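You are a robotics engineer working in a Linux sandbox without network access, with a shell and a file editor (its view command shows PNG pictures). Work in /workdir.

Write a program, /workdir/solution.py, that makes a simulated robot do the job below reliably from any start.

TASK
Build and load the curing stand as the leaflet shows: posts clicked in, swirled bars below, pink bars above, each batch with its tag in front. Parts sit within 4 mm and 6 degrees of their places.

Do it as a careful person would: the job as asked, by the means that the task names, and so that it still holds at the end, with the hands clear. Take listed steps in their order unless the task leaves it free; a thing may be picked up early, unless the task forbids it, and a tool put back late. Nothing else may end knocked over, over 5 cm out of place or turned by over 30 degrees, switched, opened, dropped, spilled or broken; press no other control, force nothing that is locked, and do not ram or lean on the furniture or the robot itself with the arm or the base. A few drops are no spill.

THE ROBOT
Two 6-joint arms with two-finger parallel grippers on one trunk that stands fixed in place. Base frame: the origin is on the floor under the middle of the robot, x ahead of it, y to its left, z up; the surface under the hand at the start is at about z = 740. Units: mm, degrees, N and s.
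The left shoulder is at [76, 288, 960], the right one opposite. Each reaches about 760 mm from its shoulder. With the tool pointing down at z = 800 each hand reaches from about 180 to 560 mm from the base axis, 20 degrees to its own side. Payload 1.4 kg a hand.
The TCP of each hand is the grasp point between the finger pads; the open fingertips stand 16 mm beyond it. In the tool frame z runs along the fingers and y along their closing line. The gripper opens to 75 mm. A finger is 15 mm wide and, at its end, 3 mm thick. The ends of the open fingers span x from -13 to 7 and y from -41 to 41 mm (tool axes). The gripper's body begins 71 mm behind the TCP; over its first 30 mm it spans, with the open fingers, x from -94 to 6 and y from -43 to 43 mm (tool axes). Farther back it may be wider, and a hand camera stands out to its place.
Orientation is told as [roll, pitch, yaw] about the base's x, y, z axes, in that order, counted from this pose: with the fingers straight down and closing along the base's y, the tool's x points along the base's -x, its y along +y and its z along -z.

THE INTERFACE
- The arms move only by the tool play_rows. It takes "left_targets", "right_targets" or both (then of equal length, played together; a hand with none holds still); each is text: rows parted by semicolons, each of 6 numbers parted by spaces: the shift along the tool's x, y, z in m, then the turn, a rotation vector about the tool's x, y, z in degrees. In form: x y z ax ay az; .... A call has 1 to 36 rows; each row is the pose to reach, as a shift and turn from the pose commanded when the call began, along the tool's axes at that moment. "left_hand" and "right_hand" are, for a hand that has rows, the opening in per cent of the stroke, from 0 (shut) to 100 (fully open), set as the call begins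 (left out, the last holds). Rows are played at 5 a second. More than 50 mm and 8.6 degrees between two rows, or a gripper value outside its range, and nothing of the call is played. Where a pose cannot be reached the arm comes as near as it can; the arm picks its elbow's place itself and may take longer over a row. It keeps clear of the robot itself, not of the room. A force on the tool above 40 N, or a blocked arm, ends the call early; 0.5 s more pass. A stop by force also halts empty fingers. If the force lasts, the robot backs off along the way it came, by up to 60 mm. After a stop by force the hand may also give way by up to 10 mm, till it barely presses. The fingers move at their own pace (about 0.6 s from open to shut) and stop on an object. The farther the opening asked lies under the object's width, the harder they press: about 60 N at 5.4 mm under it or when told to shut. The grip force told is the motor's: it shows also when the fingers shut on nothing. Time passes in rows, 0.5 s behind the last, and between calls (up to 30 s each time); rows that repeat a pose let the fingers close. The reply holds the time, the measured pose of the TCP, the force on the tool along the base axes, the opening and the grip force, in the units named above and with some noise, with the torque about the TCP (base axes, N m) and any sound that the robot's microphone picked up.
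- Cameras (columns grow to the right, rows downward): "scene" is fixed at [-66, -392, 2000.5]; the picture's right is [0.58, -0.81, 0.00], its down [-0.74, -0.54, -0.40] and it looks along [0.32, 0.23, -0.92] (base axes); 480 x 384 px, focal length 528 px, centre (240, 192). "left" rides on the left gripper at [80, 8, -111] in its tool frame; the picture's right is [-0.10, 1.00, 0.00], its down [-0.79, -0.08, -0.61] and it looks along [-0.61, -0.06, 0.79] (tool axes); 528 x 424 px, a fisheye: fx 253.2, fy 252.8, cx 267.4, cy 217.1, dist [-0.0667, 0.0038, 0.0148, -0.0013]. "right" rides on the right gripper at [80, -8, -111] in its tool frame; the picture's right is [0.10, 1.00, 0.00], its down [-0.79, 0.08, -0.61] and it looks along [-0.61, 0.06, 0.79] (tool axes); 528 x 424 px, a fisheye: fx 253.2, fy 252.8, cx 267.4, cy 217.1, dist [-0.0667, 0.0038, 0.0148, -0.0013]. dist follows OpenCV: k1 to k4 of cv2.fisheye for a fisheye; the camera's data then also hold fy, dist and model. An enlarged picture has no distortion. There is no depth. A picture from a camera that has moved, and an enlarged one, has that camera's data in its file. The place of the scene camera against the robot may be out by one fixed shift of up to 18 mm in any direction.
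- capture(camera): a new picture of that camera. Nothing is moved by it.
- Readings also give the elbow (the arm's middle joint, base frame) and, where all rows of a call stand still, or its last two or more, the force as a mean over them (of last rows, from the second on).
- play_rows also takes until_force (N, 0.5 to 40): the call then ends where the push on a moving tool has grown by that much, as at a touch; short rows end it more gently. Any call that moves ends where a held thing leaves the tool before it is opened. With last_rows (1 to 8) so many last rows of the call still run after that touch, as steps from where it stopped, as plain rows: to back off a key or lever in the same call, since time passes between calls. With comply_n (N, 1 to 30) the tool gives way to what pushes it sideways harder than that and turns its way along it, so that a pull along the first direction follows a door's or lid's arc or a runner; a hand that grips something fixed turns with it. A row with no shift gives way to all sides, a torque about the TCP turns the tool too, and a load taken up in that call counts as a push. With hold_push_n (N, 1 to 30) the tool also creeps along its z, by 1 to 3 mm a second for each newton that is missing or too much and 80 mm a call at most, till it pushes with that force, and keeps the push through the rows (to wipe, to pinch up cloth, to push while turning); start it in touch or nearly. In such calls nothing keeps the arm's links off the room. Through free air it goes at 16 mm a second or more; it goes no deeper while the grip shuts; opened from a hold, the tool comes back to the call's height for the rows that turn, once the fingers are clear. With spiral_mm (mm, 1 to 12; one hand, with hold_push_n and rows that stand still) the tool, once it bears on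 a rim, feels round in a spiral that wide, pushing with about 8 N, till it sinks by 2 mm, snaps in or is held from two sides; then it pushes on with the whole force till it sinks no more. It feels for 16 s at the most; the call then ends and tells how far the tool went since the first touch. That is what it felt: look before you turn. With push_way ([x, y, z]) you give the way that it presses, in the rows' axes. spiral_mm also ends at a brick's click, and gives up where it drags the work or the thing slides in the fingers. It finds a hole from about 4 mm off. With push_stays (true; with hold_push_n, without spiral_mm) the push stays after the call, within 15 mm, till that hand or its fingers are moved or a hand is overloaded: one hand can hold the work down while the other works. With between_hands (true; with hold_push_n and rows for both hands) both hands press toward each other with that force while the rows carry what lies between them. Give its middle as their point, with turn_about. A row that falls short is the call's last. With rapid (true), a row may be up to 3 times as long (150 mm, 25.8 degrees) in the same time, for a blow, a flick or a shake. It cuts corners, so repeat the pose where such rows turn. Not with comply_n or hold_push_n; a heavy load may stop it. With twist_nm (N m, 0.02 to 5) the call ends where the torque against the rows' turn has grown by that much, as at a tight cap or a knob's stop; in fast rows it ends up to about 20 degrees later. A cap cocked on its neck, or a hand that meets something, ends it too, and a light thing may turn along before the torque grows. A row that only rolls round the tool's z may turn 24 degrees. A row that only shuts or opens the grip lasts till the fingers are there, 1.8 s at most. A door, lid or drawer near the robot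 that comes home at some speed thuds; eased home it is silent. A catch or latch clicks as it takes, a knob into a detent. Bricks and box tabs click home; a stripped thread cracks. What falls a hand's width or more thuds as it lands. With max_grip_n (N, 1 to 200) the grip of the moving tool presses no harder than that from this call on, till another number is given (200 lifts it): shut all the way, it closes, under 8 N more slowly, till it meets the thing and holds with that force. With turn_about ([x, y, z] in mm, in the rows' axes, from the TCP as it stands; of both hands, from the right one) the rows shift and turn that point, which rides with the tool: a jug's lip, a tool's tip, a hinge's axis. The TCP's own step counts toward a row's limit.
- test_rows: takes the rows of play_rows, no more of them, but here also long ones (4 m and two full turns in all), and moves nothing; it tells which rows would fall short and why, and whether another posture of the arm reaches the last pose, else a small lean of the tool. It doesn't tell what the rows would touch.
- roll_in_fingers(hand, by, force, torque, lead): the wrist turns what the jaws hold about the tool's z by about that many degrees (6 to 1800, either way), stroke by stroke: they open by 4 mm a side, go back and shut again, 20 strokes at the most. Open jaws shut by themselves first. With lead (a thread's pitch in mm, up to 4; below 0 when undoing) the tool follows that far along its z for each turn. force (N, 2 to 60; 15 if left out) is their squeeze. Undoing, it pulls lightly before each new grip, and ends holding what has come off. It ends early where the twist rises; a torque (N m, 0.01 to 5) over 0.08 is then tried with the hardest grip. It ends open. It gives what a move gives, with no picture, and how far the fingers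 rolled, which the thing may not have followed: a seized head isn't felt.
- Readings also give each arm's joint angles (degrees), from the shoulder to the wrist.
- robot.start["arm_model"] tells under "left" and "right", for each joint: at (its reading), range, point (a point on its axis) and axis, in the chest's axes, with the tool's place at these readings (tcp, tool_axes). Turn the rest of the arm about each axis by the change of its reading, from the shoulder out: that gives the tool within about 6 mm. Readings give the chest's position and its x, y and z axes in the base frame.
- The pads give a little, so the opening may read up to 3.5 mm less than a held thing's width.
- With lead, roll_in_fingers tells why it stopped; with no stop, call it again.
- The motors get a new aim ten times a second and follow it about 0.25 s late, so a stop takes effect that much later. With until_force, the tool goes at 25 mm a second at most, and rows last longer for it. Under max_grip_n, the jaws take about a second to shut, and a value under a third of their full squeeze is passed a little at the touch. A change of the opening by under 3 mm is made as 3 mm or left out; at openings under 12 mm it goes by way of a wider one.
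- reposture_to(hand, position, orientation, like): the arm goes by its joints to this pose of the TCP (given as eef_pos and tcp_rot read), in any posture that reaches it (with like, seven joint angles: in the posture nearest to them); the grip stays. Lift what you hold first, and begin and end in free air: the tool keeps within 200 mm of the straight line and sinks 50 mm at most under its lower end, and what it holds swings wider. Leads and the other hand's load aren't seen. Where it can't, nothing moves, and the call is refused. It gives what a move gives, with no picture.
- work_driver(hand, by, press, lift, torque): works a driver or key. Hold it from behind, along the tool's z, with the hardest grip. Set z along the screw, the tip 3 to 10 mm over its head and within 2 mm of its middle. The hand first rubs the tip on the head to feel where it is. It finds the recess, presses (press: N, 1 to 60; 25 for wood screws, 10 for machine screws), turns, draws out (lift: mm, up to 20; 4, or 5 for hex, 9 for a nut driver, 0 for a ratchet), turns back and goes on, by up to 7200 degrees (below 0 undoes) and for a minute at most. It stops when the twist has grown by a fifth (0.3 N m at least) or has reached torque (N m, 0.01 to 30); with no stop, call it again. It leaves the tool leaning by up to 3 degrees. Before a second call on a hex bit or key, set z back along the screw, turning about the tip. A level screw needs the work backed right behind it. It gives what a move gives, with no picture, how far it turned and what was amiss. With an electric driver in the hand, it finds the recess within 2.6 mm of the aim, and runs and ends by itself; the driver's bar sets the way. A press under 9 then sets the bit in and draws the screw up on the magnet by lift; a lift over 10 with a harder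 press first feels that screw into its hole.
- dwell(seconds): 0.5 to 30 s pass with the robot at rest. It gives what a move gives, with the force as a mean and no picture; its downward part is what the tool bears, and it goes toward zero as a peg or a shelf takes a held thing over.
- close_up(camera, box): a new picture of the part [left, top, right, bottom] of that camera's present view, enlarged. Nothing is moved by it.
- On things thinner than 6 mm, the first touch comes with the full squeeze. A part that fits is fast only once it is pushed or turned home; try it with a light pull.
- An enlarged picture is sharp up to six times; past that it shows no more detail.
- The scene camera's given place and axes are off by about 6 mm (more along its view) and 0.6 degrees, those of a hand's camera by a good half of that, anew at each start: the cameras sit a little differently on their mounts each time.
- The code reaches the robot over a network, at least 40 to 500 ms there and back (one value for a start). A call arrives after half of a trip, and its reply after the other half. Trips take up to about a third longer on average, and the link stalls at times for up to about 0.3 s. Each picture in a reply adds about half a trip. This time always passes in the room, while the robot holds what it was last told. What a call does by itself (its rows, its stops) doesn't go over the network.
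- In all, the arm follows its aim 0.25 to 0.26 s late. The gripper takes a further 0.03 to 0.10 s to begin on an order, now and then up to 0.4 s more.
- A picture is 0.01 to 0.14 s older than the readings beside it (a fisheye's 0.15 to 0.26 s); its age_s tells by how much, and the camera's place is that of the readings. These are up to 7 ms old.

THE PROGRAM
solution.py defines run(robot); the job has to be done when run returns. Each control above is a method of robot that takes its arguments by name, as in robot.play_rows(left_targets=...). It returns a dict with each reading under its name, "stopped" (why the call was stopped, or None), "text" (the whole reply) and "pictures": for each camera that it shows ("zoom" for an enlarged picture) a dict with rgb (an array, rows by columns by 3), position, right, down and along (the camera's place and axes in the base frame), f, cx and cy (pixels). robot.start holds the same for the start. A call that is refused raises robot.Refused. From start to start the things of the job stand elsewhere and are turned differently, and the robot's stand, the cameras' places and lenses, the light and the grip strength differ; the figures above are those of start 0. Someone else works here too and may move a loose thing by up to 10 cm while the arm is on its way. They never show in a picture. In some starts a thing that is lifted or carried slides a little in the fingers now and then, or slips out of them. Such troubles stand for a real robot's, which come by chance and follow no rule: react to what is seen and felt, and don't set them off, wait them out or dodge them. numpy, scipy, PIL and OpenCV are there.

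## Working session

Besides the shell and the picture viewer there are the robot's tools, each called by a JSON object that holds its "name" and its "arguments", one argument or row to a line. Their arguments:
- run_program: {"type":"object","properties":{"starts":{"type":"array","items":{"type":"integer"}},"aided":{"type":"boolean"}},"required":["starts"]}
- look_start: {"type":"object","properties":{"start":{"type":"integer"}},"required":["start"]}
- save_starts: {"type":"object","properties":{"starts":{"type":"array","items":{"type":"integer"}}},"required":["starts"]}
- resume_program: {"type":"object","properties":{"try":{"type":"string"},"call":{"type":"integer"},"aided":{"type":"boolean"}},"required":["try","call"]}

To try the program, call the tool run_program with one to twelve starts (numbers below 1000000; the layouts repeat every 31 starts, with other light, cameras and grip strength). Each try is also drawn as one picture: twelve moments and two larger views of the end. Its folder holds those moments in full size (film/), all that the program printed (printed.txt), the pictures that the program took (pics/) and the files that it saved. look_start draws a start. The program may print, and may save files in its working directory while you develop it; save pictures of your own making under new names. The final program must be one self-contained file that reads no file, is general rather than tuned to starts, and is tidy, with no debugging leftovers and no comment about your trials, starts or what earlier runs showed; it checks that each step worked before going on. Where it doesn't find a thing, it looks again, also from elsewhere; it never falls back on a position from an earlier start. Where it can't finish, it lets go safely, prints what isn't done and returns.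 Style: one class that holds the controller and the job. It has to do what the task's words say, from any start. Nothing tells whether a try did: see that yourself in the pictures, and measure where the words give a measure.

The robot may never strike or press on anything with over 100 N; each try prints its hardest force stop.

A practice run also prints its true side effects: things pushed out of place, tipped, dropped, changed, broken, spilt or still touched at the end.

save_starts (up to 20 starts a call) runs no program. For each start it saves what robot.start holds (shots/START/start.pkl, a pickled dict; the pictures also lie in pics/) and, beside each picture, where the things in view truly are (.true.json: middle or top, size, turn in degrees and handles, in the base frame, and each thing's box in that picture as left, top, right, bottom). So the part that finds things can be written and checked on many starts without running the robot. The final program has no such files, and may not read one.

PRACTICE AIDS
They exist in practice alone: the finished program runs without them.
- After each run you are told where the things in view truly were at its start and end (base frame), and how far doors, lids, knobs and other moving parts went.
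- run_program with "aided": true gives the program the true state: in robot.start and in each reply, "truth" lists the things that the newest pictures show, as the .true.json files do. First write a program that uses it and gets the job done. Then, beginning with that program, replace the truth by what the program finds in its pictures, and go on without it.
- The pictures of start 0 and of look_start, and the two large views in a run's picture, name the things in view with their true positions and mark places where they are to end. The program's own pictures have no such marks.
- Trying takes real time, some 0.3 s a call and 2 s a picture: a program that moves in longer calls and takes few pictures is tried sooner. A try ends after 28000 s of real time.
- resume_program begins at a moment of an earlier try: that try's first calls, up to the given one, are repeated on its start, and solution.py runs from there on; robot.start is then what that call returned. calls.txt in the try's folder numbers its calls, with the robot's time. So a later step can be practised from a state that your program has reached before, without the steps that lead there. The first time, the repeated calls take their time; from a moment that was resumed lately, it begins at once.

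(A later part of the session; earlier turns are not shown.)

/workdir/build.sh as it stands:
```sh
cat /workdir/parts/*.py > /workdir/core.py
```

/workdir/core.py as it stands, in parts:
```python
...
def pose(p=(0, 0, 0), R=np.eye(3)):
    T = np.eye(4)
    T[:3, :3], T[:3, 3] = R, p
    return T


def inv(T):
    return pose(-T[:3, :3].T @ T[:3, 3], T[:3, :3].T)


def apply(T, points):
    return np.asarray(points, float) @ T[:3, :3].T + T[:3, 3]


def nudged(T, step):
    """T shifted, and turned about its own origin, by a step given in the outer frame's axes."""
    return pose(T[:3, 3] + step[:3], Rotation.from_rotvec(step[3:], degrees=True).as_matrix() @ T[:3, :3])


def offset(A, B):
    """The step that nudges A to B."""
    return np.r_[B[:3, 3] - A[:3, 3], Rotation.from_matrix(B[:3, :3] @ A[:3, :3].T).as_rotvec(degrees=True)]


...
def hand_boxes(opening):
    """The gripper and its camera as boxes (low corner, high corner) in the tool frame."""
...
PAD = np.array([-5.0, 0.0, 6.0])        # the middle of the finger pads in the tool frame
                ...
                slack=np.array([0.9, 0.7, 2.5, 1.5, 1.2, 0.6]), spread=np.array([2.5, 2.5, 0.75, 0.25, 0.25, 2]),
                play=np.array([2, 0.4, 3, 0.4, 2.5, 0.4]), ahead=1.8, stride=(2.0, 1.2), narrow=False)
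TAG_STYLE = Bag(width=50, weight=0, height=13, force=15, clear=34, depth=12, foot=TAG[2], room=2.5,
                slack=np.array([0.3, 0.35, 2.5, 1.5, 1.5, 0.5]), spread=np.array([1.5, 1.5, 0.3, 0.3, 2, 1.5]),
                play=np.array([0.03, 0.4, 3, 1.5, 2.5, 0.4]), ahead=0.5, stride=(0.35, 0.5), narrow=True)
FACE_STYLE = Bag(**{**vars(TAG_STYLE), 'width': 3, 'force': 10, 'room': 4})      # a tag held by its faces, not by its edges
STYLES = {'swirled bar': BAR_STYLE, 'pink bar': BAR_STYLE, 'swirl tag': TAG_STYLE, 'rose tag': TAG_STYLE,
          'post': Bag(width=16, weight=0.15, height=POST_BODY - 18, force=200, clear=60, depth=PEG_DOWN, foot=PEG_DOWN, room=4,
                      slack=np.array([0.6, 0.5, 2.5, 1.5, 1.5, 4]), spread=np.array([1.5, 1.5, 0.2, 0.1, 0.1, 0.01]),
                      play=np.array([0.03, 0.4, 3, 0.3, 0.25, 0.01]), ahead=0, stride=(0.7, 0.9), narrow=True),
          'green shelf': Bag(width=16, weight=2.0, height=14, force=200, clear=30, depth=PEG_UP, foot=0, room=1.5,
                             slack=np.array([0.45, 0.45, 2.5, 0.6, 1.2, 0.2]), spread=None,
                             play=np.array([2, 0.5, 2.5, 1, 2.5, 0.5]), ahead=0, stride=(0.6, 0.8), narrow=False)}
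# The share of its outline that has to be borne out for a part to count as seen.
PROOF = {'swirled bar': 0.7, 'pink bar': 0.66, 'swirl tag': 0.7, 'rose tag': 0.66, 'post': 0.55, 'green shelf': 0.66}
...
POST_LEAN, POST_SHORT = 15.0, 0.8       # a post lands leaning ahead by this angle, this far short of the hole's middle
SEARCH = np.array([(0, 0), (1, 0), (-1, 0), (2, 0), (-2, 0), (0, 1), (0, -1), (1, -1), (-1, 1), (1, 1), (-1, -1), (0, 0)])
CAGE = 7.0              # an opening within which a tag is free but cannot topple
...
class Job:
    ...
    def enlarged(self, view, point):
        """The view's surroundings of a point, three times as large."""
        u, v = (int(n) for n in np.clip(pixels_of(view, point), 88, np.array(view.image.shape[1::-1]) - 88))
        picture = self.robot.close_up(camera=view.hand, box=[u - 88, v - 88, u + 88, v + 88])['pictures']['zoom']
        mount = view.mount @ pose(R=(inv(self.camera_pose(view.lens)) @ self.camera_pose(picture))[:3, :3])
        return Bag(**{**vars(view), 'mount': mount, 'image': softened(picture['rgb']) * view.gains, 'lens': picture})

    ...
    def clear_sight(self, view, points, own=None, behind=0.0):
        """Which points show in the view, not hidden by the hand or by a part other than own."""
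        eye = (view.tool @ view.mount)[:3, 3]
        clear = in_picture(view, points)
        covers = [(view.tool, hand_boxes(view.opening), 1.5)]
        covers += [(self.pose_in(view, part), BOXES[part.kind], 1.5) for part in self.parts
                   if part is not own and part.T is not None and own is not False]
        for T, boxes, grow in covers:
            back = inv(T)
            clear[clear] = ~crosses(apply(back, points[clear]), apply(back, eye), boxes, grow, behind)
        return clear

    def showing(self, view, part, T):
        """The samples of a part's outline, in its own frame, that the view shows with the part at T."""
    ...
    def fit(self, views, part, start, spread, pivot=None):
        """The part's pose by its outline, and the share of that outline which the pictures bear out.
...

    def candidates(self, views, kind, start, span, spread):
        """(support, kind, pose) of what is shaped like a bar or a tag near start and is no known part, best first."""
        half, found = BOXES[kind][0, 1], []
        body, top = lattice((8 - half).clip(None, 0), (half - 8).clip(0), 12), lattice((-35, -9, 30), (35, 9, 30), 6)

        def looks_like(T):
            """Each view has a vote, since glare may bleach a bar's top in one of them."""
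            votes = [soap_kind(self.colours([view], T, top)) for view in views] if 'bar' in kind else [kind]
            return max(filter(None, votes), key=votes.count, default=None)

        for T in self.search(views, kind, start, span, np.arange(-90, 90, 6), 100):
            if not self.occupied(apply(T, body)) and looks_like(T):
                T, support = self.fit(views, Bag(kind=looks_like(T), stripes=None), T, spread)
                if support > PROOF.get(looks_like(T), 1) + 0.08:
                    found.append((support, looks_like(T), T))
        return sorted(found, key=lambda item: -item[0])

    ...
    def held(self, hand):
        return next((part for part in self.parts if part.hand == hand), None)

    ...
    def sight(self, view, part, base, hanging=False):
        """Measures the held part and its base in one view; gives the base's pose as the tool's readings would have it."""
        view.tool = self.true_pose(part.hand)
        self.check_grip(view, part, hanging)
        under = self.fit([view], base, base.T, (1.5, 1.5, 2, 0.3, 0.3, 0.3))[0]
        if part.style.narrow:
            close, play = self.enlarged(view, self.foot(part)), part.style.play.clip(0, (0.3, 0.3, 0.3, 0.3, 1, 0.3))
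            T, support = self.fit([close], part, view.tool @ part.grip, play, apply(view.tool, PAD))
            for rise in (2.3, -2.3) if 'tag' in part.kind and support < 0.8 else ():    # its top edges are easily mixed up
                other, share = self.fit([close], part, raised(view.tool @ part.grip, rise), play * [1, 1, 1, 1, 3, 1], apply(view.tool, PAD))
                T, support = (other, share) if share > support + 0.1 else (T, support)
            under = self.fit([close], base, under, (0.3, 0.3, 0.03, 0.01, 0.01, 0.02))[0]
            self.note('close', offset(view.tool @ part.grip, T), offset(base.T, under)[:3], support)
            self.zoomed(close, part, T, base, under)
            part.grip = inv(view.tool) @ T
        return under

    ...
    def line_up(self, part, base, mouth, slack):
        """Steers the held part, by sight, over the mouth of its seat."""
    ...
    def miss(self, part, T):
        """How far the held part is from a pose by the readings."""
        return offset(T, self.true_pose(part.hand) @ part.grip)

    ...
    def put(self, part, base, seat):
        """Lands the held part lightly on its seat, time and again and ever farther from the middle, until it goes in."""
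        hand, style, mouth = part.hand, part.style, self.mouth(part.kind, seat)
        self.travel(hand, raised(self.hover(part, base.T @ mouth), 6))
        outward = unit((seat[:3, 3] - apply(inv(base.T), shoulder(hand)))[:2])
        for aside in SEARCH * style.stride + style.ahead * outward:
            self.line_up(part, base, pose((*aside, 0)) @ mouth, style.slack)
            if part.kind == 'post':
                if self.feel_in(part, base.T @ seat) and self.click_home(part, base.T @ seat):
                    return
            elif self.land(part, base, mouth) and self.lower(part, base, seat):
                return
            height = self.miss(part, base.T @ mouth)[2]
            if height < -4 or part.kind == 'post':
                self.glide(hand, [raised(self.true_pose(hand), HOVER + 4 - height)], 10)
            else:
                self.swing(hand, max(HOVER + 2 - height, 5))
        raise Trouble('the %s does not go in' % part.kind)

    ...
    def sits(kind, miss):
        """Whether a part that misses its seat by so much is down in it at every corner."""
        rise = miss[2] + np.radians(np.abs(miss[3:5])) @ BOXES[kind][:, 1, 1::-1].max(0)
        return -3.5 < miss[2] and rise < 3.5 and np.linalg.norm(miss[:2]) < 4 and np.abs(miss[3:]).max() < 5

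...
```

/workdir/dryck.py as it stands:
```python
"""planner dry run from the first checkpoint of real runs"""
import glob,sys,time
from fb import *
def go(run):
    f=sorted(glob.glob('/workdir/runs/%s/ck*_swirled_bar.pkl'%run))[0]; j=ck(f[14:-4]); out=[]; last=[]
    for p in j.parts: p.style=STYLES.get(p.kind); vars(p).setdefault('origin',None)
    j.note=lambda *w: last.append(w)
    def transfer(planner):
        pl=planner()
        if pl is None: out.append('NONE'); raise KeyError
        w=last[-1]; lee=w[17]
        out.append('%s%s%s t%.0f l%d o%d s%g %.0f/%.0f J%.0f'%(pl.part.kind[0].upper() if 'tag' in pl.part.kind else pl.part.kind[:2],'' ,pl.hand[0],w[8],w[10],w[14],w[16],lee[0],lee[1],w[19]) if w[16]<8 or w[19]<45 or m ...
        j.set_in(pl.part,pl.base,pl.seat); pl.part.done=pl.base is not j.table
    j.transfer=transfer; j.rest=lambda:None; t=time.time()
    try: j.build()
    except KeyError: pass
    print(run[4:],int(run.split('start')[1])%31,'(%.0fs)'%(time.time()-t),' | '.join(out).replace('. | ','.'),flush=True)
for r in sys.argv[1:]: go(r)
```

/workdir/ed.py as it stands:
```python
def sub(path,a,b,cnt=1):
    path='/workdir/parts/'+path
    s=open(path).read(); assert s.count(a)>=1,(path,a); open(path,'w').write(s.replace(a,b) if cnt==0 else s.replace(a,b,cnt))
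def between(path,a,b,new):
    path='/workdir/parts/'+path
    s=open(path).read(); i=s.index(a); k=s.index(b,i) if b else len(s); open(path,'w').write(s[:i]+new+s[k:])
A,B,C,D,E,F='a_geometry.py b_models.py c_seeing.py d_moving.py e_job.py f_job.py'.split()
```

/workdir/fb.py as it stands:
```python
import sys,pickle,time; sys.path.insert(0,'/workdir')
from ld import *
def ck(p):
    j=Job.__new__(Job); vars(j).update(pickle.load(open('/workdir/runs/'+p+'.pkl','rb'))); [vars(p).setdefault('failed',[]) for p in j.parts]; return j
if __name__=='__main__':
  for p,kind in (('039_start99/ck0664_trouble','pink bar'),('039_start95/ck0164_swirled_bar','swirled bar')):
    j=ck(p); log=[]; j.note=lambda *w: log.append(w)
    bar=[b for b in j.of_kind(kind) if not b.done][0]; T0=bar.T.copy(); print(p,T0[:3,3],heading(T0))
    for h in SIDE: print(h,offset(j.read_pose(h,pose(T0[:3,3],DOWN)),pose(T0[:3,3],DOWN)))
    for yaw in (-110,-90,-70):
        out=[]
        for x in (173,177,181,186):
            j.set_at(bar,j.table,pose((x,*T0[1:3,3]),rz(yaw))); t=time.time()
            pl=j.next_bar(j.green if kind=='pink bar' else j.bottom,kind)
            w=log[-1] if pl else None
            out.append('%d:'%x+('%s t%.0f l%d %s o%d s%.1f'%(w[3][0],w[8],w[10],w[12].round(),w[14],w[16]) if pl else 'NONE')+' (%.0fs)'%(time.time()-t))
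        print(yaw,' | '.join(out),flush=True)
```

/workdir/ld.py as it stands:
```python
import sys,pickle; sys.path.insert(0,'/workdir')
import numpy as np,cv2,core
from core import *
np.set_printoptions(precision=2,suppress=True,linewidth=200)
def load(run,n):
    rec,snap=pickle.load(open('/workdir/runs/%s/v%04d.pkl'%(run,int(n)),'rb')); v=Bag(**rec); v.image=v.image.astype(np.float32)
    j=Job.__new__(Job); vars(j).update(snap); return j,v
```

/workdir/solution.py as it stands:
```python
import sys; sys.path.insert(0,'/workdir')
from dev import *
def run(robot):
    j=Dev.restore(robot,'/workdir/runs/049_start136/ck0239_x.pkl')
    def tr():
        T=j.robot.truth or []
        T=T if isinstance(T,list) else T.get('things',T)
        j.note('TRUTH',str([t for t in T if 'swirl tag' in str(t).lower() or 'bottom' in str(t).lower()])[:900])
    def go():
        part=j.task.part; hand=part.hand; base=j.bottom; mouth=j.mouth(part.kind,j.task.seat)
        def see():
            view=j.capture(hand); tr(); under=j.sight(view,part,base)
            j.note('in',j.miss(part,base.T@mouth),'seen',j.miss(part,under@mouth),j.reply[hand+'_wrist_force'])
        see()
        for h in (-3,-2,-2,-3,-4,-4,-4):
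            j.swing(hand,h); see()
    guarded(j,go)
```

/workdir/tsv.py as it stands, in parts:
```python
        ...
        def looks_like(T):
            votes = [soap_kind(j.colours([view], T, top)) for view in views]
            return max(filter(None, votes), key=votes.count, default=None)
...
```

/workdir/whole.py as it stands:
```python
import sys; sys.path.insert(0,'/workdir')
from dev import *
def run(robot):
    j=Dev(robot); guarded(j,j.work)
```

{"name": "resume_program", "arguments": {
  "try": "049_start136",
  "call": 239,
  "aided": true
}}

```text
start 136: the program ran to its end; ended at 428 s after 23 calls; force stops 0; side effects: cr swirl tag is still touched; picture: runs/050_start136/film.png
truly, at the start (base frame, mm): bottom slatted shelf middle [415.0, -70.0, 748.0], turned -90.0 degrees; green-ended shelf middle [231.0, -86.0, 748.0], turned -89.0 degrees; swirled soap bar middle [197.0, 203.0, 770.0], turned -102.0 degrees; swirled soap bar middle [260.0, 157.0, 770.0], turned -96.0 degrees; swirled soap bar middle [314.0, 165.0, 770.0], turned -83.0 degrees; swirled soap bar middle [401.0, 187.0, 770.0], turned -84.0 degrees; swirled soap bar middle [461.0, 170.0, 770.0], turned -91.0 degrees; swirled soap bar middle [523.0, 159.0, 770.0], turned -93.0 degrees; batch tag middle [517.0, 49.0, 764.0], turned -87.0 degrees; rose clay soap bar middle [216.0, -347.0, 770.0], turned -78.0 degrees; rose clay soap bar middle [280.0, -337.0, 770.0], turned -91.0 degrees; rose clay soap bar middle [336.0, -303.0, 770.0], turned -87.0 degrees; rose clay soap bar middle [397.0, -306.0, 770.0], turned -96.0 degrees; rose clay soap bar middle [453.0, -355.0, 770.0], turned -87.0 degrees; rose clay soap bar middle [542.0, -352.0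, 770.0], turned -64.0 degrees; batch tag middle [531.0, -221.0, 764.0], turned -87.0 degrees
truly, at the end (base frame, mm): bottom slatted shelf middle [414.0, -70.0, 748.0], turned -90.0 degrees; green-ended shelf middle [231.0, -86.0, 748.0], turned -89.0 degrees; swirled soap bar middle [423.0, 50.0, 778.0], turned 0.0 degrees; swirled soap bar middle [423.0, -189.0, 778.0], turned -180.0 degrees; swirled soap bar middle [422.0, -143.0, 778.0], turned 180.0 degrees; swirled soap bar middle [421.0, -93.0, 778.0], turned 0.0 degrees; swirled soap bar middle [421.0, -46.0, 778.0], turned 0.0 degrees; swirled soap bar middle [423.0, 3.0, 778.0], turned 0.0 degrees; batch tag middle [356.0, -71.0, 774.0], turned -88.0 degrees; rose clay soap bar middle [216.0, -347.0, 770.0], turned -78.0 degrees; rose clay soap bar middle [280.0, -337.0, 770.0], turned -91.0 degrees; rose clay soap bar middle [336.0, -303.0, 770.0], turned -87.0 degrees; rose clay soap bar middle [397.0, -306.0, 770.0], turned -96.0 degrees; rose clay soap bar middle [453.0, -355.0, 770.0], turned -87.0 degrees; rose clay soap bar middle [542.0, -352.0, 770.0], turned -64.0 degrees; batch tag middle [531.0, -221.0, 764.0], turned -87.0 degrees
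```

```bash
cd /workdir && grep -E " in " runs/050_start136/log.txt | cut -c1-150;  grep TRUTH runs/050_start136/log.txt | head -2 | cut -c1-600; python3 zc.py 130 1.5 050_start136:$(ls runs/050_start136/z*.png | sed 's/.*z0*//; s/.png//' | tail -n +2 | tr '\n' ',' | sed 's/,$//')
```

```text
241 412 in [1.45 -1.83 4.4 -0.21 -0.84 -0.06] seen [1.29 -2.01 4.3 -0.19 -0.85 -0.08] [0.60 -1.80 -0.40]
244 414 in [1.12 -1.42 3.4 -0.36 -0.78 -0.25] seen [1.33 -1.80 4.2 -0.43 -0.84 -0.22] [-0.60 1.80 1.20]
247 416 in [0.75 -1.44 2.94 -0.77 -0.88 -0.49] seen [1.30 -1.54 3.9 -0.82 -0.89 -0.46] [-2.30 3.0 2.20]
250 418 in [0.65 -1.24 1.64 -0.17 -0.48 -0.56] seen [0.94 -1.15 2.48 -0.26 -0.51 -0.50] [-2.30 3.9 2.90]
253 421 in [0.37 -0.84 0.47 0.05 -0.56 -0.46] seen [0.70 -0.76 1.26 -0.01 -0.52 -0.41] [-1.80 2.20 2.80]
256 423 in [-0.48 -0.20 -1.06 0.56 0.88 -0.42] seen [0.04 0.03 -0.32 0.45 0.90 -0.37] [-1.20 1.40 2.30]
259 425 in [-0.88 0.09 -2.07 0.71 1.63 -0.31] seen [-0.23 0.25 -1.00 0.59 1.71 -0.27] [-1.80 2.70 3.6]
262 427 in [-1.05 0.10 -2.28 0.76 1.93 -0.22] seen [-0.23 0.15 -1.05 0.66 1.99 -0.16] [-4.9 7.8 3.2]
240 412 TRUTH [{'name': 'bottom slatted shelf', 'centre': [414.0, -70.0, 748.0], 'size': [340.0, 131.0, 17.0], 'yaw': -90.0, 'tilt': 0, 'foot_top_z': [740.0, 757.0]}]
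243 414 TRUTH [{'name': 'bottom slatted shelf', 'centre': [414.0, -70.0, 748.0], 'size': [340.0, 131.0, 17.0], 'yaw': -90.0, 'tilt': 0, 'foot_top_z': [740.0, 757.0]}]
```

View /workdir/v/m.jpg

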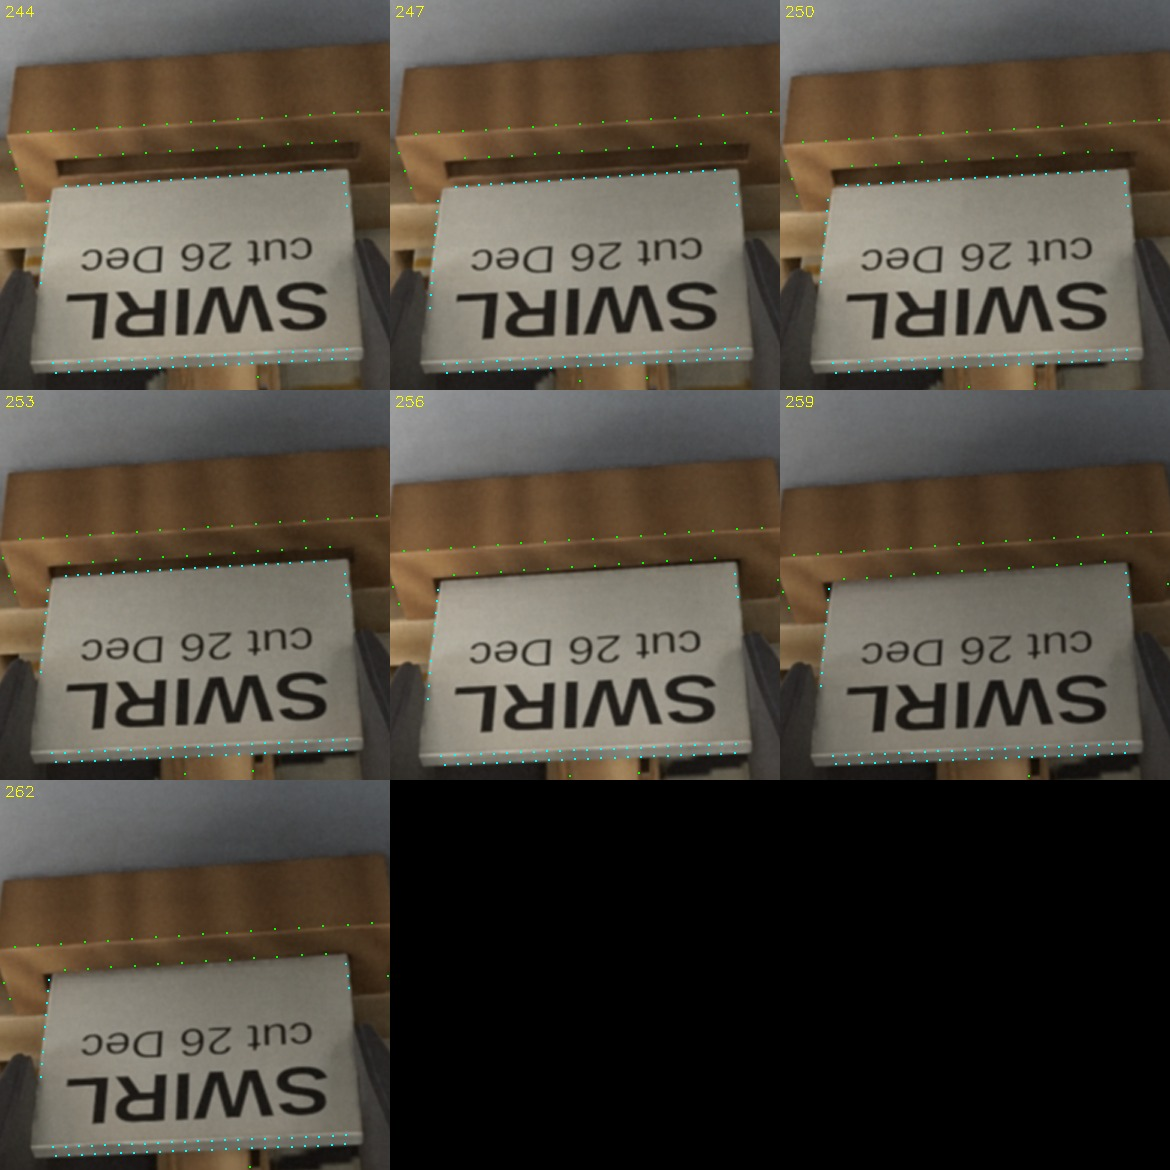

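```bash
cd /workdir && cat > tyaw.py <<'EOF'
from ld import *
run=sys.argv[1]
for n in sys.argv[2:]:
    j,v=load(run,n); p=j.held(v.hand); T0=v.partT; pad=apply(v.tool,PAD)
    o=lambda T: offset(np.eye(4),inv(v.under)@T)[3:]
    print(n,'now',o(T0),end=' ')
    for yaw in (-2,0,2):
        st=nudged(T0,np.r_[0,0,0,-yaw,0,yaw])
        T=st
        for _ in range(2): T,s=j.fit([v],p,T,(0.03,0.3,0.3,2,1,2),pad)
        print('|',o(T),'%.2f'%s,end=' ')
    print()
EOF
python3 tyaw.py 049_start136 224 233 239 245 257 263 299 307; echo; python3 tyaw.py 049_start79 $(ls runs/049_start79/z*.png | sed 's/.*z0*//; s/.png//' | head -5);  echo; python3 tyaw.py 049_start137 $(ls runs/049_start137/z*.png | sed 's/.*z0*//; s/.png//' | head -3); python3 tyaw.py 049_start138 $(ls runs/049_start138/z*.png | sed 's/.*z0*//; s/.png//' | head -3)
```

```text
224 now [ 1.88  0.01 -0.43] | [3.48 0.14 1.05] 0.96 | [3.1  0.17 0.49] 0.97 | [ 2.7   0.22 -0.08] 0.97 
233 now [-0.66 -0.67 -0.38] | [ 0.79 -0.62  1.3 ] 0.96 | [ 0.43 -0.6   0.74] 0.97 | [ 0.03 -0.59  0.13] 0.94 
239 now [-0.22 -0.83 -0.17] | [ 1.12 -0.84  1.62] 0.96 | [ 0.74 -0.82  1.05] 0.97 | [ 0.26 -0.8   0.34] 0.95 
245 now [ 0.21 -1.07 -0.07] | [ 1.59 -1.1   1.82] 1.00 | [ 1.31 -1.08  1.4 ] 1.00 | [ 1.   -1.05  0.97] 1.00 
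257 now [-1.02  0.16  0.03] | [0.33 0.17 1.77] 0.99 | [-0.01  0.17  1.33] 1.00 | [-0.37  0.19  0.82] 0.99 
263 now [-2.96 -0.45  0.43] | [-1.74 -0.44  2.03] 1.00 | [-2.13 -0.44  1.5 ] 1.00 | [-2.56 -0.44  0.93] 1.00 
299 now [-1.03  0.05 -0.15] | [0.3  0.01 1.55] 1.00 | [-0.09  0.02  1.03] 1.00 | [-0.49  0.06  0.48] 1.00 
307 now [-1.02 -0.16 -0.18] | [ 0.22 -0.2   1.33] 1.00 | [-0.16 -0.19  0.81] 1.00 | [-0.58 -0.14  0.24] 1.00 

264 now [ 1.27  1.16 -0.24] | [2.1  1.15 0.77] 0.99 | [1.74 1.18 0.27] 1.00 | [ 1.37  1.21 -0.27] 1.00 
272 now [-0.17  0.83 -0.21] | [0.65 0.81 0.87] 1.00 | [0.3  0.82 0.4 ] 1.00 | [-0.13  0.85 -0.2 ] 1.00 
283 now [-0.01  0.57  0.01] | [0.81 0.57 1.07] 1.00 | [0.46 0.58 0.6 ] 1.00 | [0.08 0.62 0.03] 1.00 
286 now [ 0.54  1.87 -0.09] | [1.42 2.31 1.27] 1.00 | [0.83 2.12 0.28] 1.00 | [ 0.24  2.09 -0.71] 1.00 
289 now [-0.26  0.18 -0.19] | [0.81 0.2  1.12] 0.95 | [0.36 0.23 0.53] 0.95 | [0.07 0.25 0.16] 0.95 

245 now [ 0.03 -1.19  0.21] | [ 0.58 -1.2   1.04] 0.90 | [ 0.17 -1.17  0.5 ] 0.91 | [-0.29 -1.14 -0.11] 0.92 
248 now [-0.17 -1.08  0.21] | [ 0.36 -1.1   0.98] 0.89 | [-0.04 -1.08  0.45] 0.91 | [-0.51 -1.05 -0.17] 0.92 
251 now [1.23 1.27 0.49] | [1.8  1.74 1.74] 1.00 | [1.21 1.94 0.78] 1.00 | [ 0.57  1.89 -0.23] 1.00 
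228 now [ 2.16  2.64 -0.07] | [2.54 2.7  0.46] 0.97 | [2.26 2.71 0.05] 0.97 | [ 2.02  2.73 -0.29] 0.97 
234 now [-0.19  0.47 -0.05] | [0.03 0.51 0.43] 0.92 | [-0.23  0.51  0.02] 0.93 | [-0.45  0.52 -0.32] 0.93 
243 now [ 0.24 -0.01 -0.14] | [0.39 0.03 0.18] 0.92 | [ 0.17  0.02 -0.15] 0.93 | [-0.05  0.03 -0.48] 0.93 
```

```bash
cd /workdir && cp -r parts parts_bak9 && cat > e22.py <<'EOF'
from ed import *
sub(C,"""        covers = [(view.tool, hand_boxes(view.opening), 1.5)]
""","""        between_fingers = own and getattr(own, 'hand', None) and own.style is TAG_STYLE
        covers = [(view.tool, hand_boxes(view.opening), -1.0 if between_fingers else 1.5)]
""")
EOF
python3 e22.py && sh build.sh && sed -i 's/j,v=load(run,n); p=j.held(v.hand);/j,v=load(run,n); p=j.held(v.hand); p.style=TAG_STYLE;/' tyaw.py && python3 tyaw.py 049_start136 224 233 239 245 257 263 299 307; echo; python3 tyaw.py 049_start79 $(ls runs/049_start79/z*.png | sed 's/.*z0*//; s/.png//' | head -4);  echo; python3 tyaw.py 049_start137 $(ls runs/049_start137/z*.png | sed 's/.*z0*//; s/.png//' | head -3); python3 tyaw.py 049_start138 $(ls runs/049_start138/z*.png | sed 's/.*z0*//; s/.png//' | head -3)
```

```text
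224 now [ 1.88  0.01 -0.43] | [3.27 0.15 0.72] 0.94 | [3.25 0.16 0.68] 0.94 | [3.2  0.2  0.61] 0.94 
233 now [-0.66 -0.67 -0.38] | [ 0.72 -0.62  1.17] 0.93 | [ 0.71 -0.62  1.14] 0.93 | [ 0.66 -0.59  1.08] 0.93 
239 now [-0.22 -0.83 -0.17] | [ 1.   -0.83  1.41] 0.93 | [ 0.98 -0.83  1.37] 0.92 | [ 0.91 -0.8   1.29] 0.92 
245 now [ 0.21 -1.07 -0.07] | [ 1.86 -1.12  2.21] 0.99 | [ 1.82 -1.11  2.15] 0.99 | [ 1.77 -1.08  2.06] 0.99 
257 now [-1.02  0.16  0.03] | [0.56 0.17 2.06] 0.98 | [0.54 0.17 2.04] 0.98 | [0.49 0.19 1.98] 0.98 
263 now [-2.96 -0.45  0.43] | [-1.39 -0.43  2.51] 0.98 | [-1.53 -0.43  2.31] 0.97 | [-1.62 -0.41  2.19] 0.97 
299 now [-1.03  0.05 -0.15] | [0.82 0.01 2.21] 0.99 | [0.74 0.02 2.1 ] 0.99 | [0.64 0.06 1.96] 0.99 
307 now [-1.02 -0.16 -0.18] | [ 0.85 -0.21  2.12] 1.00 | [ 0.79 -0.19  2.04] 1.00 | [ 0.67 -0.15  1.9 ] 1.00 

264 now [ 1.27  1.16 -0.24] | [2.13 1.15 0.8 ] 0.95 | [2.01 1.18 0.62] 0.95 | [1.87 1.21 0.41] 0.94 
272 now [-0.17  0.83 -0.21] | [0.65 0.82 0.85] 0.97 | [0.52 0.83 0.67] 0.97 | [0.4  0.87 0.5 ] 0.97 
283 now [-0.01  0.57  0.01] | [0.86 0.58 1.13] 0.96 | [0.77 0.59 0.99] 0.96 | [0.63 0.62 0.79] 0.96 
286 now [ 0.54  1.87 -0.09] | [1.7  2.59 1.74] 0.96 | [1.51 2.46 1.4 ] 0.96 | [1.27 2.37 0.99] 0.96 

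245 now [ 0.03 -1.19  0.21] | [ 0.52 -1.2   0.94] 0.90 | [ 0.49 -1.19  0.89] 0.90 | [ 0.43 -1.16  0.81] 0.90 
248 now [-0.17 -1.08  0.21] | [ 0.28 -1.1   0.85] 0.88 | [ 0.24 -1.09  0.8 ] 0.88 | [ 0.19 -1.06  0.74] 0.87 
251 now [1.23 1.27 0.49] | [1.76 1.89 1.64] 0.99 | [1.74 1.91 1.61] 0.99 | [1.66 1.93 1.48] 0.99 
228 now [ 2.16  2.64 -0.07] | [ 1.91  2.73 -0.5 ] 0.94 | [ 1.86  2.74 -0.58] 0.94 | [ 1.8   2.76 -0.67] 0.94 
234 now [-0.19  0.47 -0.05] | [-0.63  0.53 -0.63] 0.92 | [-0.66  0.52 -0.67] 0.92 | [-0.7   0.53 -0.74] 0.92 
243 now [ 0.24 -0.01 -0.14] | [-0.29  0.05 -0.91] 0.92 | [-0.31  0.04 -0.94] 0.92 | [-0.34  0.04 -1.  ] 0.92 
```

```bash
cd /workdir && cat > tfz.py <<'EOF'
import glob,re,sys,numpy as np
np.set_printoptions(precision=2,suppress=True,linewidth=200)
R=[]
for f in sorted(sum([glob.glob('runs/%s*/log.txt'%a) for a in sys.argv[1:]],[])):
    foot=None
    for l in open(f):
        w=l.split()
        if len(w)>4 and w[2]=='plan': foot=None; g=0
        if len(w)>4 and w[2]=='foot': foot=float(w[3]),float(w[4]); g=0
        m=re.match(r'\d+ \d+ grip .*?\[(.*?)\]',l)
        if m and foot: g+=float(m[1].split()[2])
        m=re.match(r'\d+ \d+ seen \[(.*?)\]',l)
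        if m and foot: R.append((*foot,g,*np.array(m[1].split(),float)[:3])); foot=None
R=np.array(R); R=R[np.abs(R[:,5])<7]; print(len(R),R.mean(0),R.std(0)); print(np.corrcoef(R.T)[5]); print(np.polyfit(R[:,0],R[:,5],1))
for a,b in ((-9,-2),(-2,-1),(-1,0),(0,1),(1,2),(2,3),(3,9)):
    k=(R[:,0]>=a)&(R[:,0]<b); print(a,b,k.sum(),R[k,5].mean().round(2),R[k,5].std().round(2))
EOF
python3 tfz.py 042 044 045 049
```

```text
246 [ 1.24 -0.06 -0.35  0.31 -0.06  0.45] [1.33 1.67 1.53 1.15 0.79 0.74]
[ 0.4   0.16 -0.11 -0.07  0.06  1.  ]
[0.22 0.18]
-9 -2 4 0.24 0.84
-2 -1 3 -0.31 0.07
-1 0 23 -0.06 0.56
0 1 75 0.25 0.63
1 2 81 0.57 0.71
2 3 42 0.69 0.65
3 9 18 1.03 0.92
```

```bash
cd /workdir && cat tsv2.py t48.py
```

```text
from ld import *
R=pickle.load(open('/workdir/sv.pkl','rb'))
from itertools import groupby
for key,g in groupby(R,key=lambda r:r[:3]):
    g=sorted(g,key=lambda r:-(r[5]+r[6])); keep=[]
    for r in g:
        if not any(inside(apply(r[7],lattice(3-BAR,BAR-3,12)),k[7],BOXES[r[1]]).any() for k in keep): keep.append(r)
    print(key[0],key[1][:2],key[2],' '.join('%s%02d/%02d'%('' if r[4]<5 else '?',min(r[5]*100,99),min(r[6]*100,99)) for r in keep))
from ld import *
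import glob,re,time
def survey(run):
    L=open('/workdir/runs/%s/log.txt'%run).read().split('\n'); out=[]
    for kind,hand in (('swirled bar','left'),('pink bar','right')):
        ns=[int(l.split()[0]) for l in L if ' bar '+kind in l]
        if not ns: continue
        n=ns[0]; vs=sorted(int(f[-8:-4]) for f in glob.glob('/workdir/runs/%s/v0*.pkl'%run)); vs=[k for k in vs if k<=n][-3:]
        views=[load(run,k)[1] for k in vs]; j=load(run,vs[-1])[0]
        for p in j.parts:
            if p.kind==kind: p.T=None
        start = pose((410, j.bottom.T[1, 3] + 250 * SIDE[hand], TABLE + BAR[2])); t=time.time()
        got=[]; bars=[p for p in j.parts if p.kind==kind]; other=[]
        for s,k,T in j.candidates(views,kind,start,(270,150),2.5*LYING*[1,1,1,1,1,5]):
            if not j.occupied(apply(T, lattice(3 - BAR, BAR - 3, 12))):
                if k==kind and bars: j.set_at(bars.pop(),j.table,T); got.append('%.2f'%s)
                else: other.append('%s %.2f (%.0f %.0f)'%(k[:2],s,T[0,3],T[1,3]))
        out.append('%s %d %s %s %.0fs'%(kind[:2],len(got),' '.join(got),other,time.time()-t))
    print(run,' | '.join(out),flush=True)
for r in sys.argv[1:]: survey(r)
```

```bash
cd /workdir && cat > e23.py <<'EOF'
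from ed import *
# per-view support
sub(C,"""                T, support = self.fit(views, Bag(kind=looks_like(T), stripes=None), T, spread)
                if support > PROOF.get(looks_like(T), 1) + 0.08:
                    found.append((support, looks_like(T), T))
""","""                part = Bag(kind=looks_like(T), stripes=None, hand=None)
                T, support = self.fit(views, part, T, spread)
                if support > 0.55 and (support := self.borne_singly(views, part, T)) > PROOF.get(looks_like(T), 1) + 0.05:
                    found.append((support, looks_like(T), T))
""")
sub(C,"""    def candidates(self""",'''    def borne_singly(self, views, part, T):
        """The share of a part's outline that the views bear out, where each may be a little off in its own way."""
        shares = [self.fit([view], part, T, (0.7, 0.7, 0.3, 0.1, 0.1, 0.3))[1] for view in views]
        return np.average(shares, weights=[len(self.showing(view, part, T)) + 1e-6 for view in views])

    def candidates(self''')
sub(C,"between_fingers = own and getattr(own, 'hand', None) and own.style is TAG_STYLE","between_fingers = own and own.hand and own.style is TAG_STYLE")
# tag yaw
sub(C,"play=np.array([0.03, 0.4, 3, 1.5, 2.5, 0.4]), ahead=0.5, stride=(0.35, 0.5), narrow=True)",
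      "play=np.array([0.03, 0.4, 3, 1.5, 2.5, 0.4]), ahead=0.5, stride=(0.35, 0.5, 1.0),\n                fine=np.array([0.03, 0.3, 0.3, 1.5, 1, 1.5]), mixups=[(0, 0, 2.3), (0, 0, -2.3)], narrow=True)")
sub(C,"ahead=1.8, stride=(2.0, 1.2), narrow=False)","ahead=1.8, stride=(2.0, 1.2, 1.2), narrow=False)")
sub(C,"ahead=0, stride=(0.7, 0.9), narrow=True)","ahead=0, stride=(0.7, 0.9, 0),\n                      fine=np.array([0.03, 0.3, 0.3, 0.3, 0.25, 0.01]), mixups=[(0, 0, 0), (5, 0, 0), (-5, 0, 0)], narrow=True)")
sub(C,"ahead=0, stride=(0.6, 0.8), narrow=False)","ahead=0, stride=(0.6, 0.8, 0.25), narrow=False)")
sub(C,"spread=np.array([1.5, 1.5, 0.2, 0.1, 0.1, 0.01])","spread=np.array([1.0, 1.0, 0.2, 0.1, 0.1, 0.01])")
between(C,"SEARCH = ","CAGE =","""# Where a seat is sought, in strides along x, along y and round z.
SEARCH = np.array([(0, 0, 0), (1, 0, 0), (-1, 0, 0), (0, 0, 1), (0, 0, -1), (2, 0, 0), (-2, 0, 0), (0, 1, 0), (0, -1, 0),
                   (1, -1, 1), (-1, 1, -1), (1, 1, -1), (-1, -1, 1)])
""")
sub(F,"""        for aside in SEARCH * style.stride + style.ahead * outward:
            self.line_up(part, base, pose((*aside, 0)) @ mouth, style.slack)
""","""        for x, y, yaw in SEARCH * style.stride + np.r_[style.ahead * outward, 0]:
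            self.line_up(part, base, nudged(mouth, np.array([x, y, 0, 0, 0, yaw])), style.slack)
""")
between(F,"            close, play = self.enlarged(view, self.foot(part))","            under = self.fit([close], base, under","""            close, start, pad = self.enlarged(view, self.foot(part)), view.tool @ part.grip, apply(view.tool, PAD)
            T, support = self.fit([close], part, start, part.style.fine, pad)
            for shift in part.style.mixups if support < 0.8 else ():
                loose = np.maximum(part.style.fine, (1.5, 0, 1.5, 0, 1.5, 0) if part.kind == 'post' else (0, 0, 0, 0, 3, 0))
                other, share = self.fit([close], part, start @ pose(shift), loose, pad)
                T, support = (other, share) if share > support + 0.12 else (T, support)
""")
sub(F,"""        return -3.5 < miss[2] and rise < 3.5 and np""","""        limit = 3.5 if kind == 'green shelf' else 5.5       # smaller parts sink the rest of the way by themselves
        return -limit < miss[2] and rise < limit and np""")
EOF
python3 e23.py && sh build.sh && cat > tsight.py <<'EOF'
"""re-runs the close fit of sight on saved zoom pictures"""
from ld import *
import glob
for a in sys.argv[1:]:
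    run,ns=a.split(':')
    for n in ns.split(','):
        j,v=load(run,n); p=j.held(v.hand); p.style=STYLES[p.kind]; start=v.tool@p.grip; pad=apply(v.tool,PAD)
        T,s=j.fit([v],p,start,p.style.fine,pad); s0=s
        for shift in p.style.mixups if s<.8 else ():
            loose = np.maximum(p.style.fine, (1.5, 0, 1.5, 0, 1.5, 0) if p.kind == 'post' else (0, 0, 0, 0, 3, 0))
            o,sh=j.fit([v],p,start@pose(shift),loose,pad)
            if sh>s+.12: T,s=o,sh
        print(run,n,p.kind,offset(np.eye(4),inv(v.partT)@T),'%.2f %.2f'%(s0,s))
EOF
python3 tsight.py 049_start142:305,320 049_start136:224,239,242,260; python3 - <<'EOF'
import glob,re,subprocess
# posts with low support in successful runs: do the alternatives lead astray?
args=[]
for run in ('049_start41','049_start42','049_start48','049_start133','045_start49','045_start43','045_start50'):
    kind=None; ns=[]
    for l in open('/workdir/runs/%s/log.txt'%run):
        w=l.split()
        if len(w)>3 and w[2]=='plan': kind=w[3]
        if len(w)>3 and w[2]=='close' and kind=='post' and float(w[-1])<.76: ns.append(w[0])
    if ns: args.append(run+':'+','.join(ns))
print(subprocess.run(['python3','/workdir/tsight.py']+args,capture_output=True,text=True,cwd='/workdir').stdout)
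EOF
```

```text
049_start142 305 post [-6.16  0.89  0.91  0.42  2.67 -0.  ] 0.50 0.97
049_start142 320 post [-6.51  0.89  0.92  0.36  2.89  0.  ] 0.53 0.94
049_start136 224 swirl tag [-0.04 -0.19  0.07  1.15  0.15  0.79] 0.94 0.94
049_start136 239 swirl tag [-0.01 -0.26  0.01  0.95 -0.    1.16] 0.92 0.92
049_start136 242 swirl tag [ 0.03 -0.29  0.02  0.72 -0.17  1.2 ] 0.94 0.94
049_start136 260 swirl tag [-0.04 -0.33 -0.    1.02  0.12  1.83] 0.95 0.95
049_start41 536 post [-0.01  0.   -0.01  0.    0.01 -0.  ] 0.74 0.74
049_start41 543 post [ 0.   -0.   -0.    0.01 -0.    0.  ] 0.70 0.70
049_start41 586 post [-0. -0. -0. -0.  0. -0.] 0.61 0.61
049_start42 398 post [-0.01  0.01 -0.01 -0.01  0.01 -0.  ] 0.75 0.75
049_start48 475 post [ 0.  0. -0.  0. -0.  0.] 0.76 0.76
049_start48 480 post [-0.    0.01 -0.01  0.    0.    0.  ] 0.66 0.66
049_start48 485 post [ 0.01  0.02  0.02  0.01 -0.01 -0.  ] 0.74 0.74
049_start133 438 post [ 0.    0.01 -0.    0.01 -0.    0.  ] 0.71 0.71
049_start133 444 post [ 0.  0.  0.  0. -0.  0.] 0.71 0.71
045_start49 376 post [-0.01  0.    0.    0.    0.   -0.  ] 0.68 0.68
045_start49 413 post [ 0.   -0.   -0.   -0.01 -0.   -0.  ] 0.72 0.72
045_start43 384 post [ 0.    0.    0.01  0.01 -0.    0.  ] 0.71 0.71
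045_start43 432 post [ 0.02 -0.    0.01 -0.   -0.01  0.  ] 0.72 0.72
045_start50 478 post [-0. -0.  0. -0.  0. -0.] 0.69 0.69
```

```bash
cd /workdir && sed -i 's/views=\[load(run,k)\[1\] for k in vs\]/views=[load(run,k)[1] for k in vs]/' t48.py && python3 t48.py 049_start79 049_start136 049_start48 049_start134 045_start46 2>&1 | cut -c1-260
```

```text
049_start79 sw 3 0.85 0.85 0.84 [] 2s | pi 6 1.00 0.98 0.94 0.92 0.91 0.90 [] 5s
049_start136 sw 3 0.88 0.81 0.77 [] 3s | pi 4 0.96 0.90 0.88 0.81 [] 3s
049_start48 sw 4 0.87 0.87 0.87 0.80 [] 3s | pi 6 0.92 0.92 0.88 0.86 0.86 0.85 [] 4s
049_start134 sw 3 0.89 0.87 0.79 [] 2s | pi 6 1.00 0.98 0.98 0.97 0.96 0.93 [] 6s
045_start46 sw 2 0.91 0.78 [] 3s | pi 6 1.00 1.00 0.98 0.90 0.90 0.88 [] 5s
```

```bash
cd /workdir && cp whole.py solution.py && python3 dryck.py 049_start137 2>&1 | tail -3 | cut -c1-200
```

```text
start137 13 (5s) swl t20 l0 o38 s8 5/6 J144 | swl t10 l0 o52 s8 12/16 J132 | swl t10 l0 o52 s8 12/15 J114 | swl t10 l0 o52 s8 12/14 J92 | swl t10 l0 o52 s8 12/20 J63 | swl t10 l14 o48 s5 5/20 J144 | S
```

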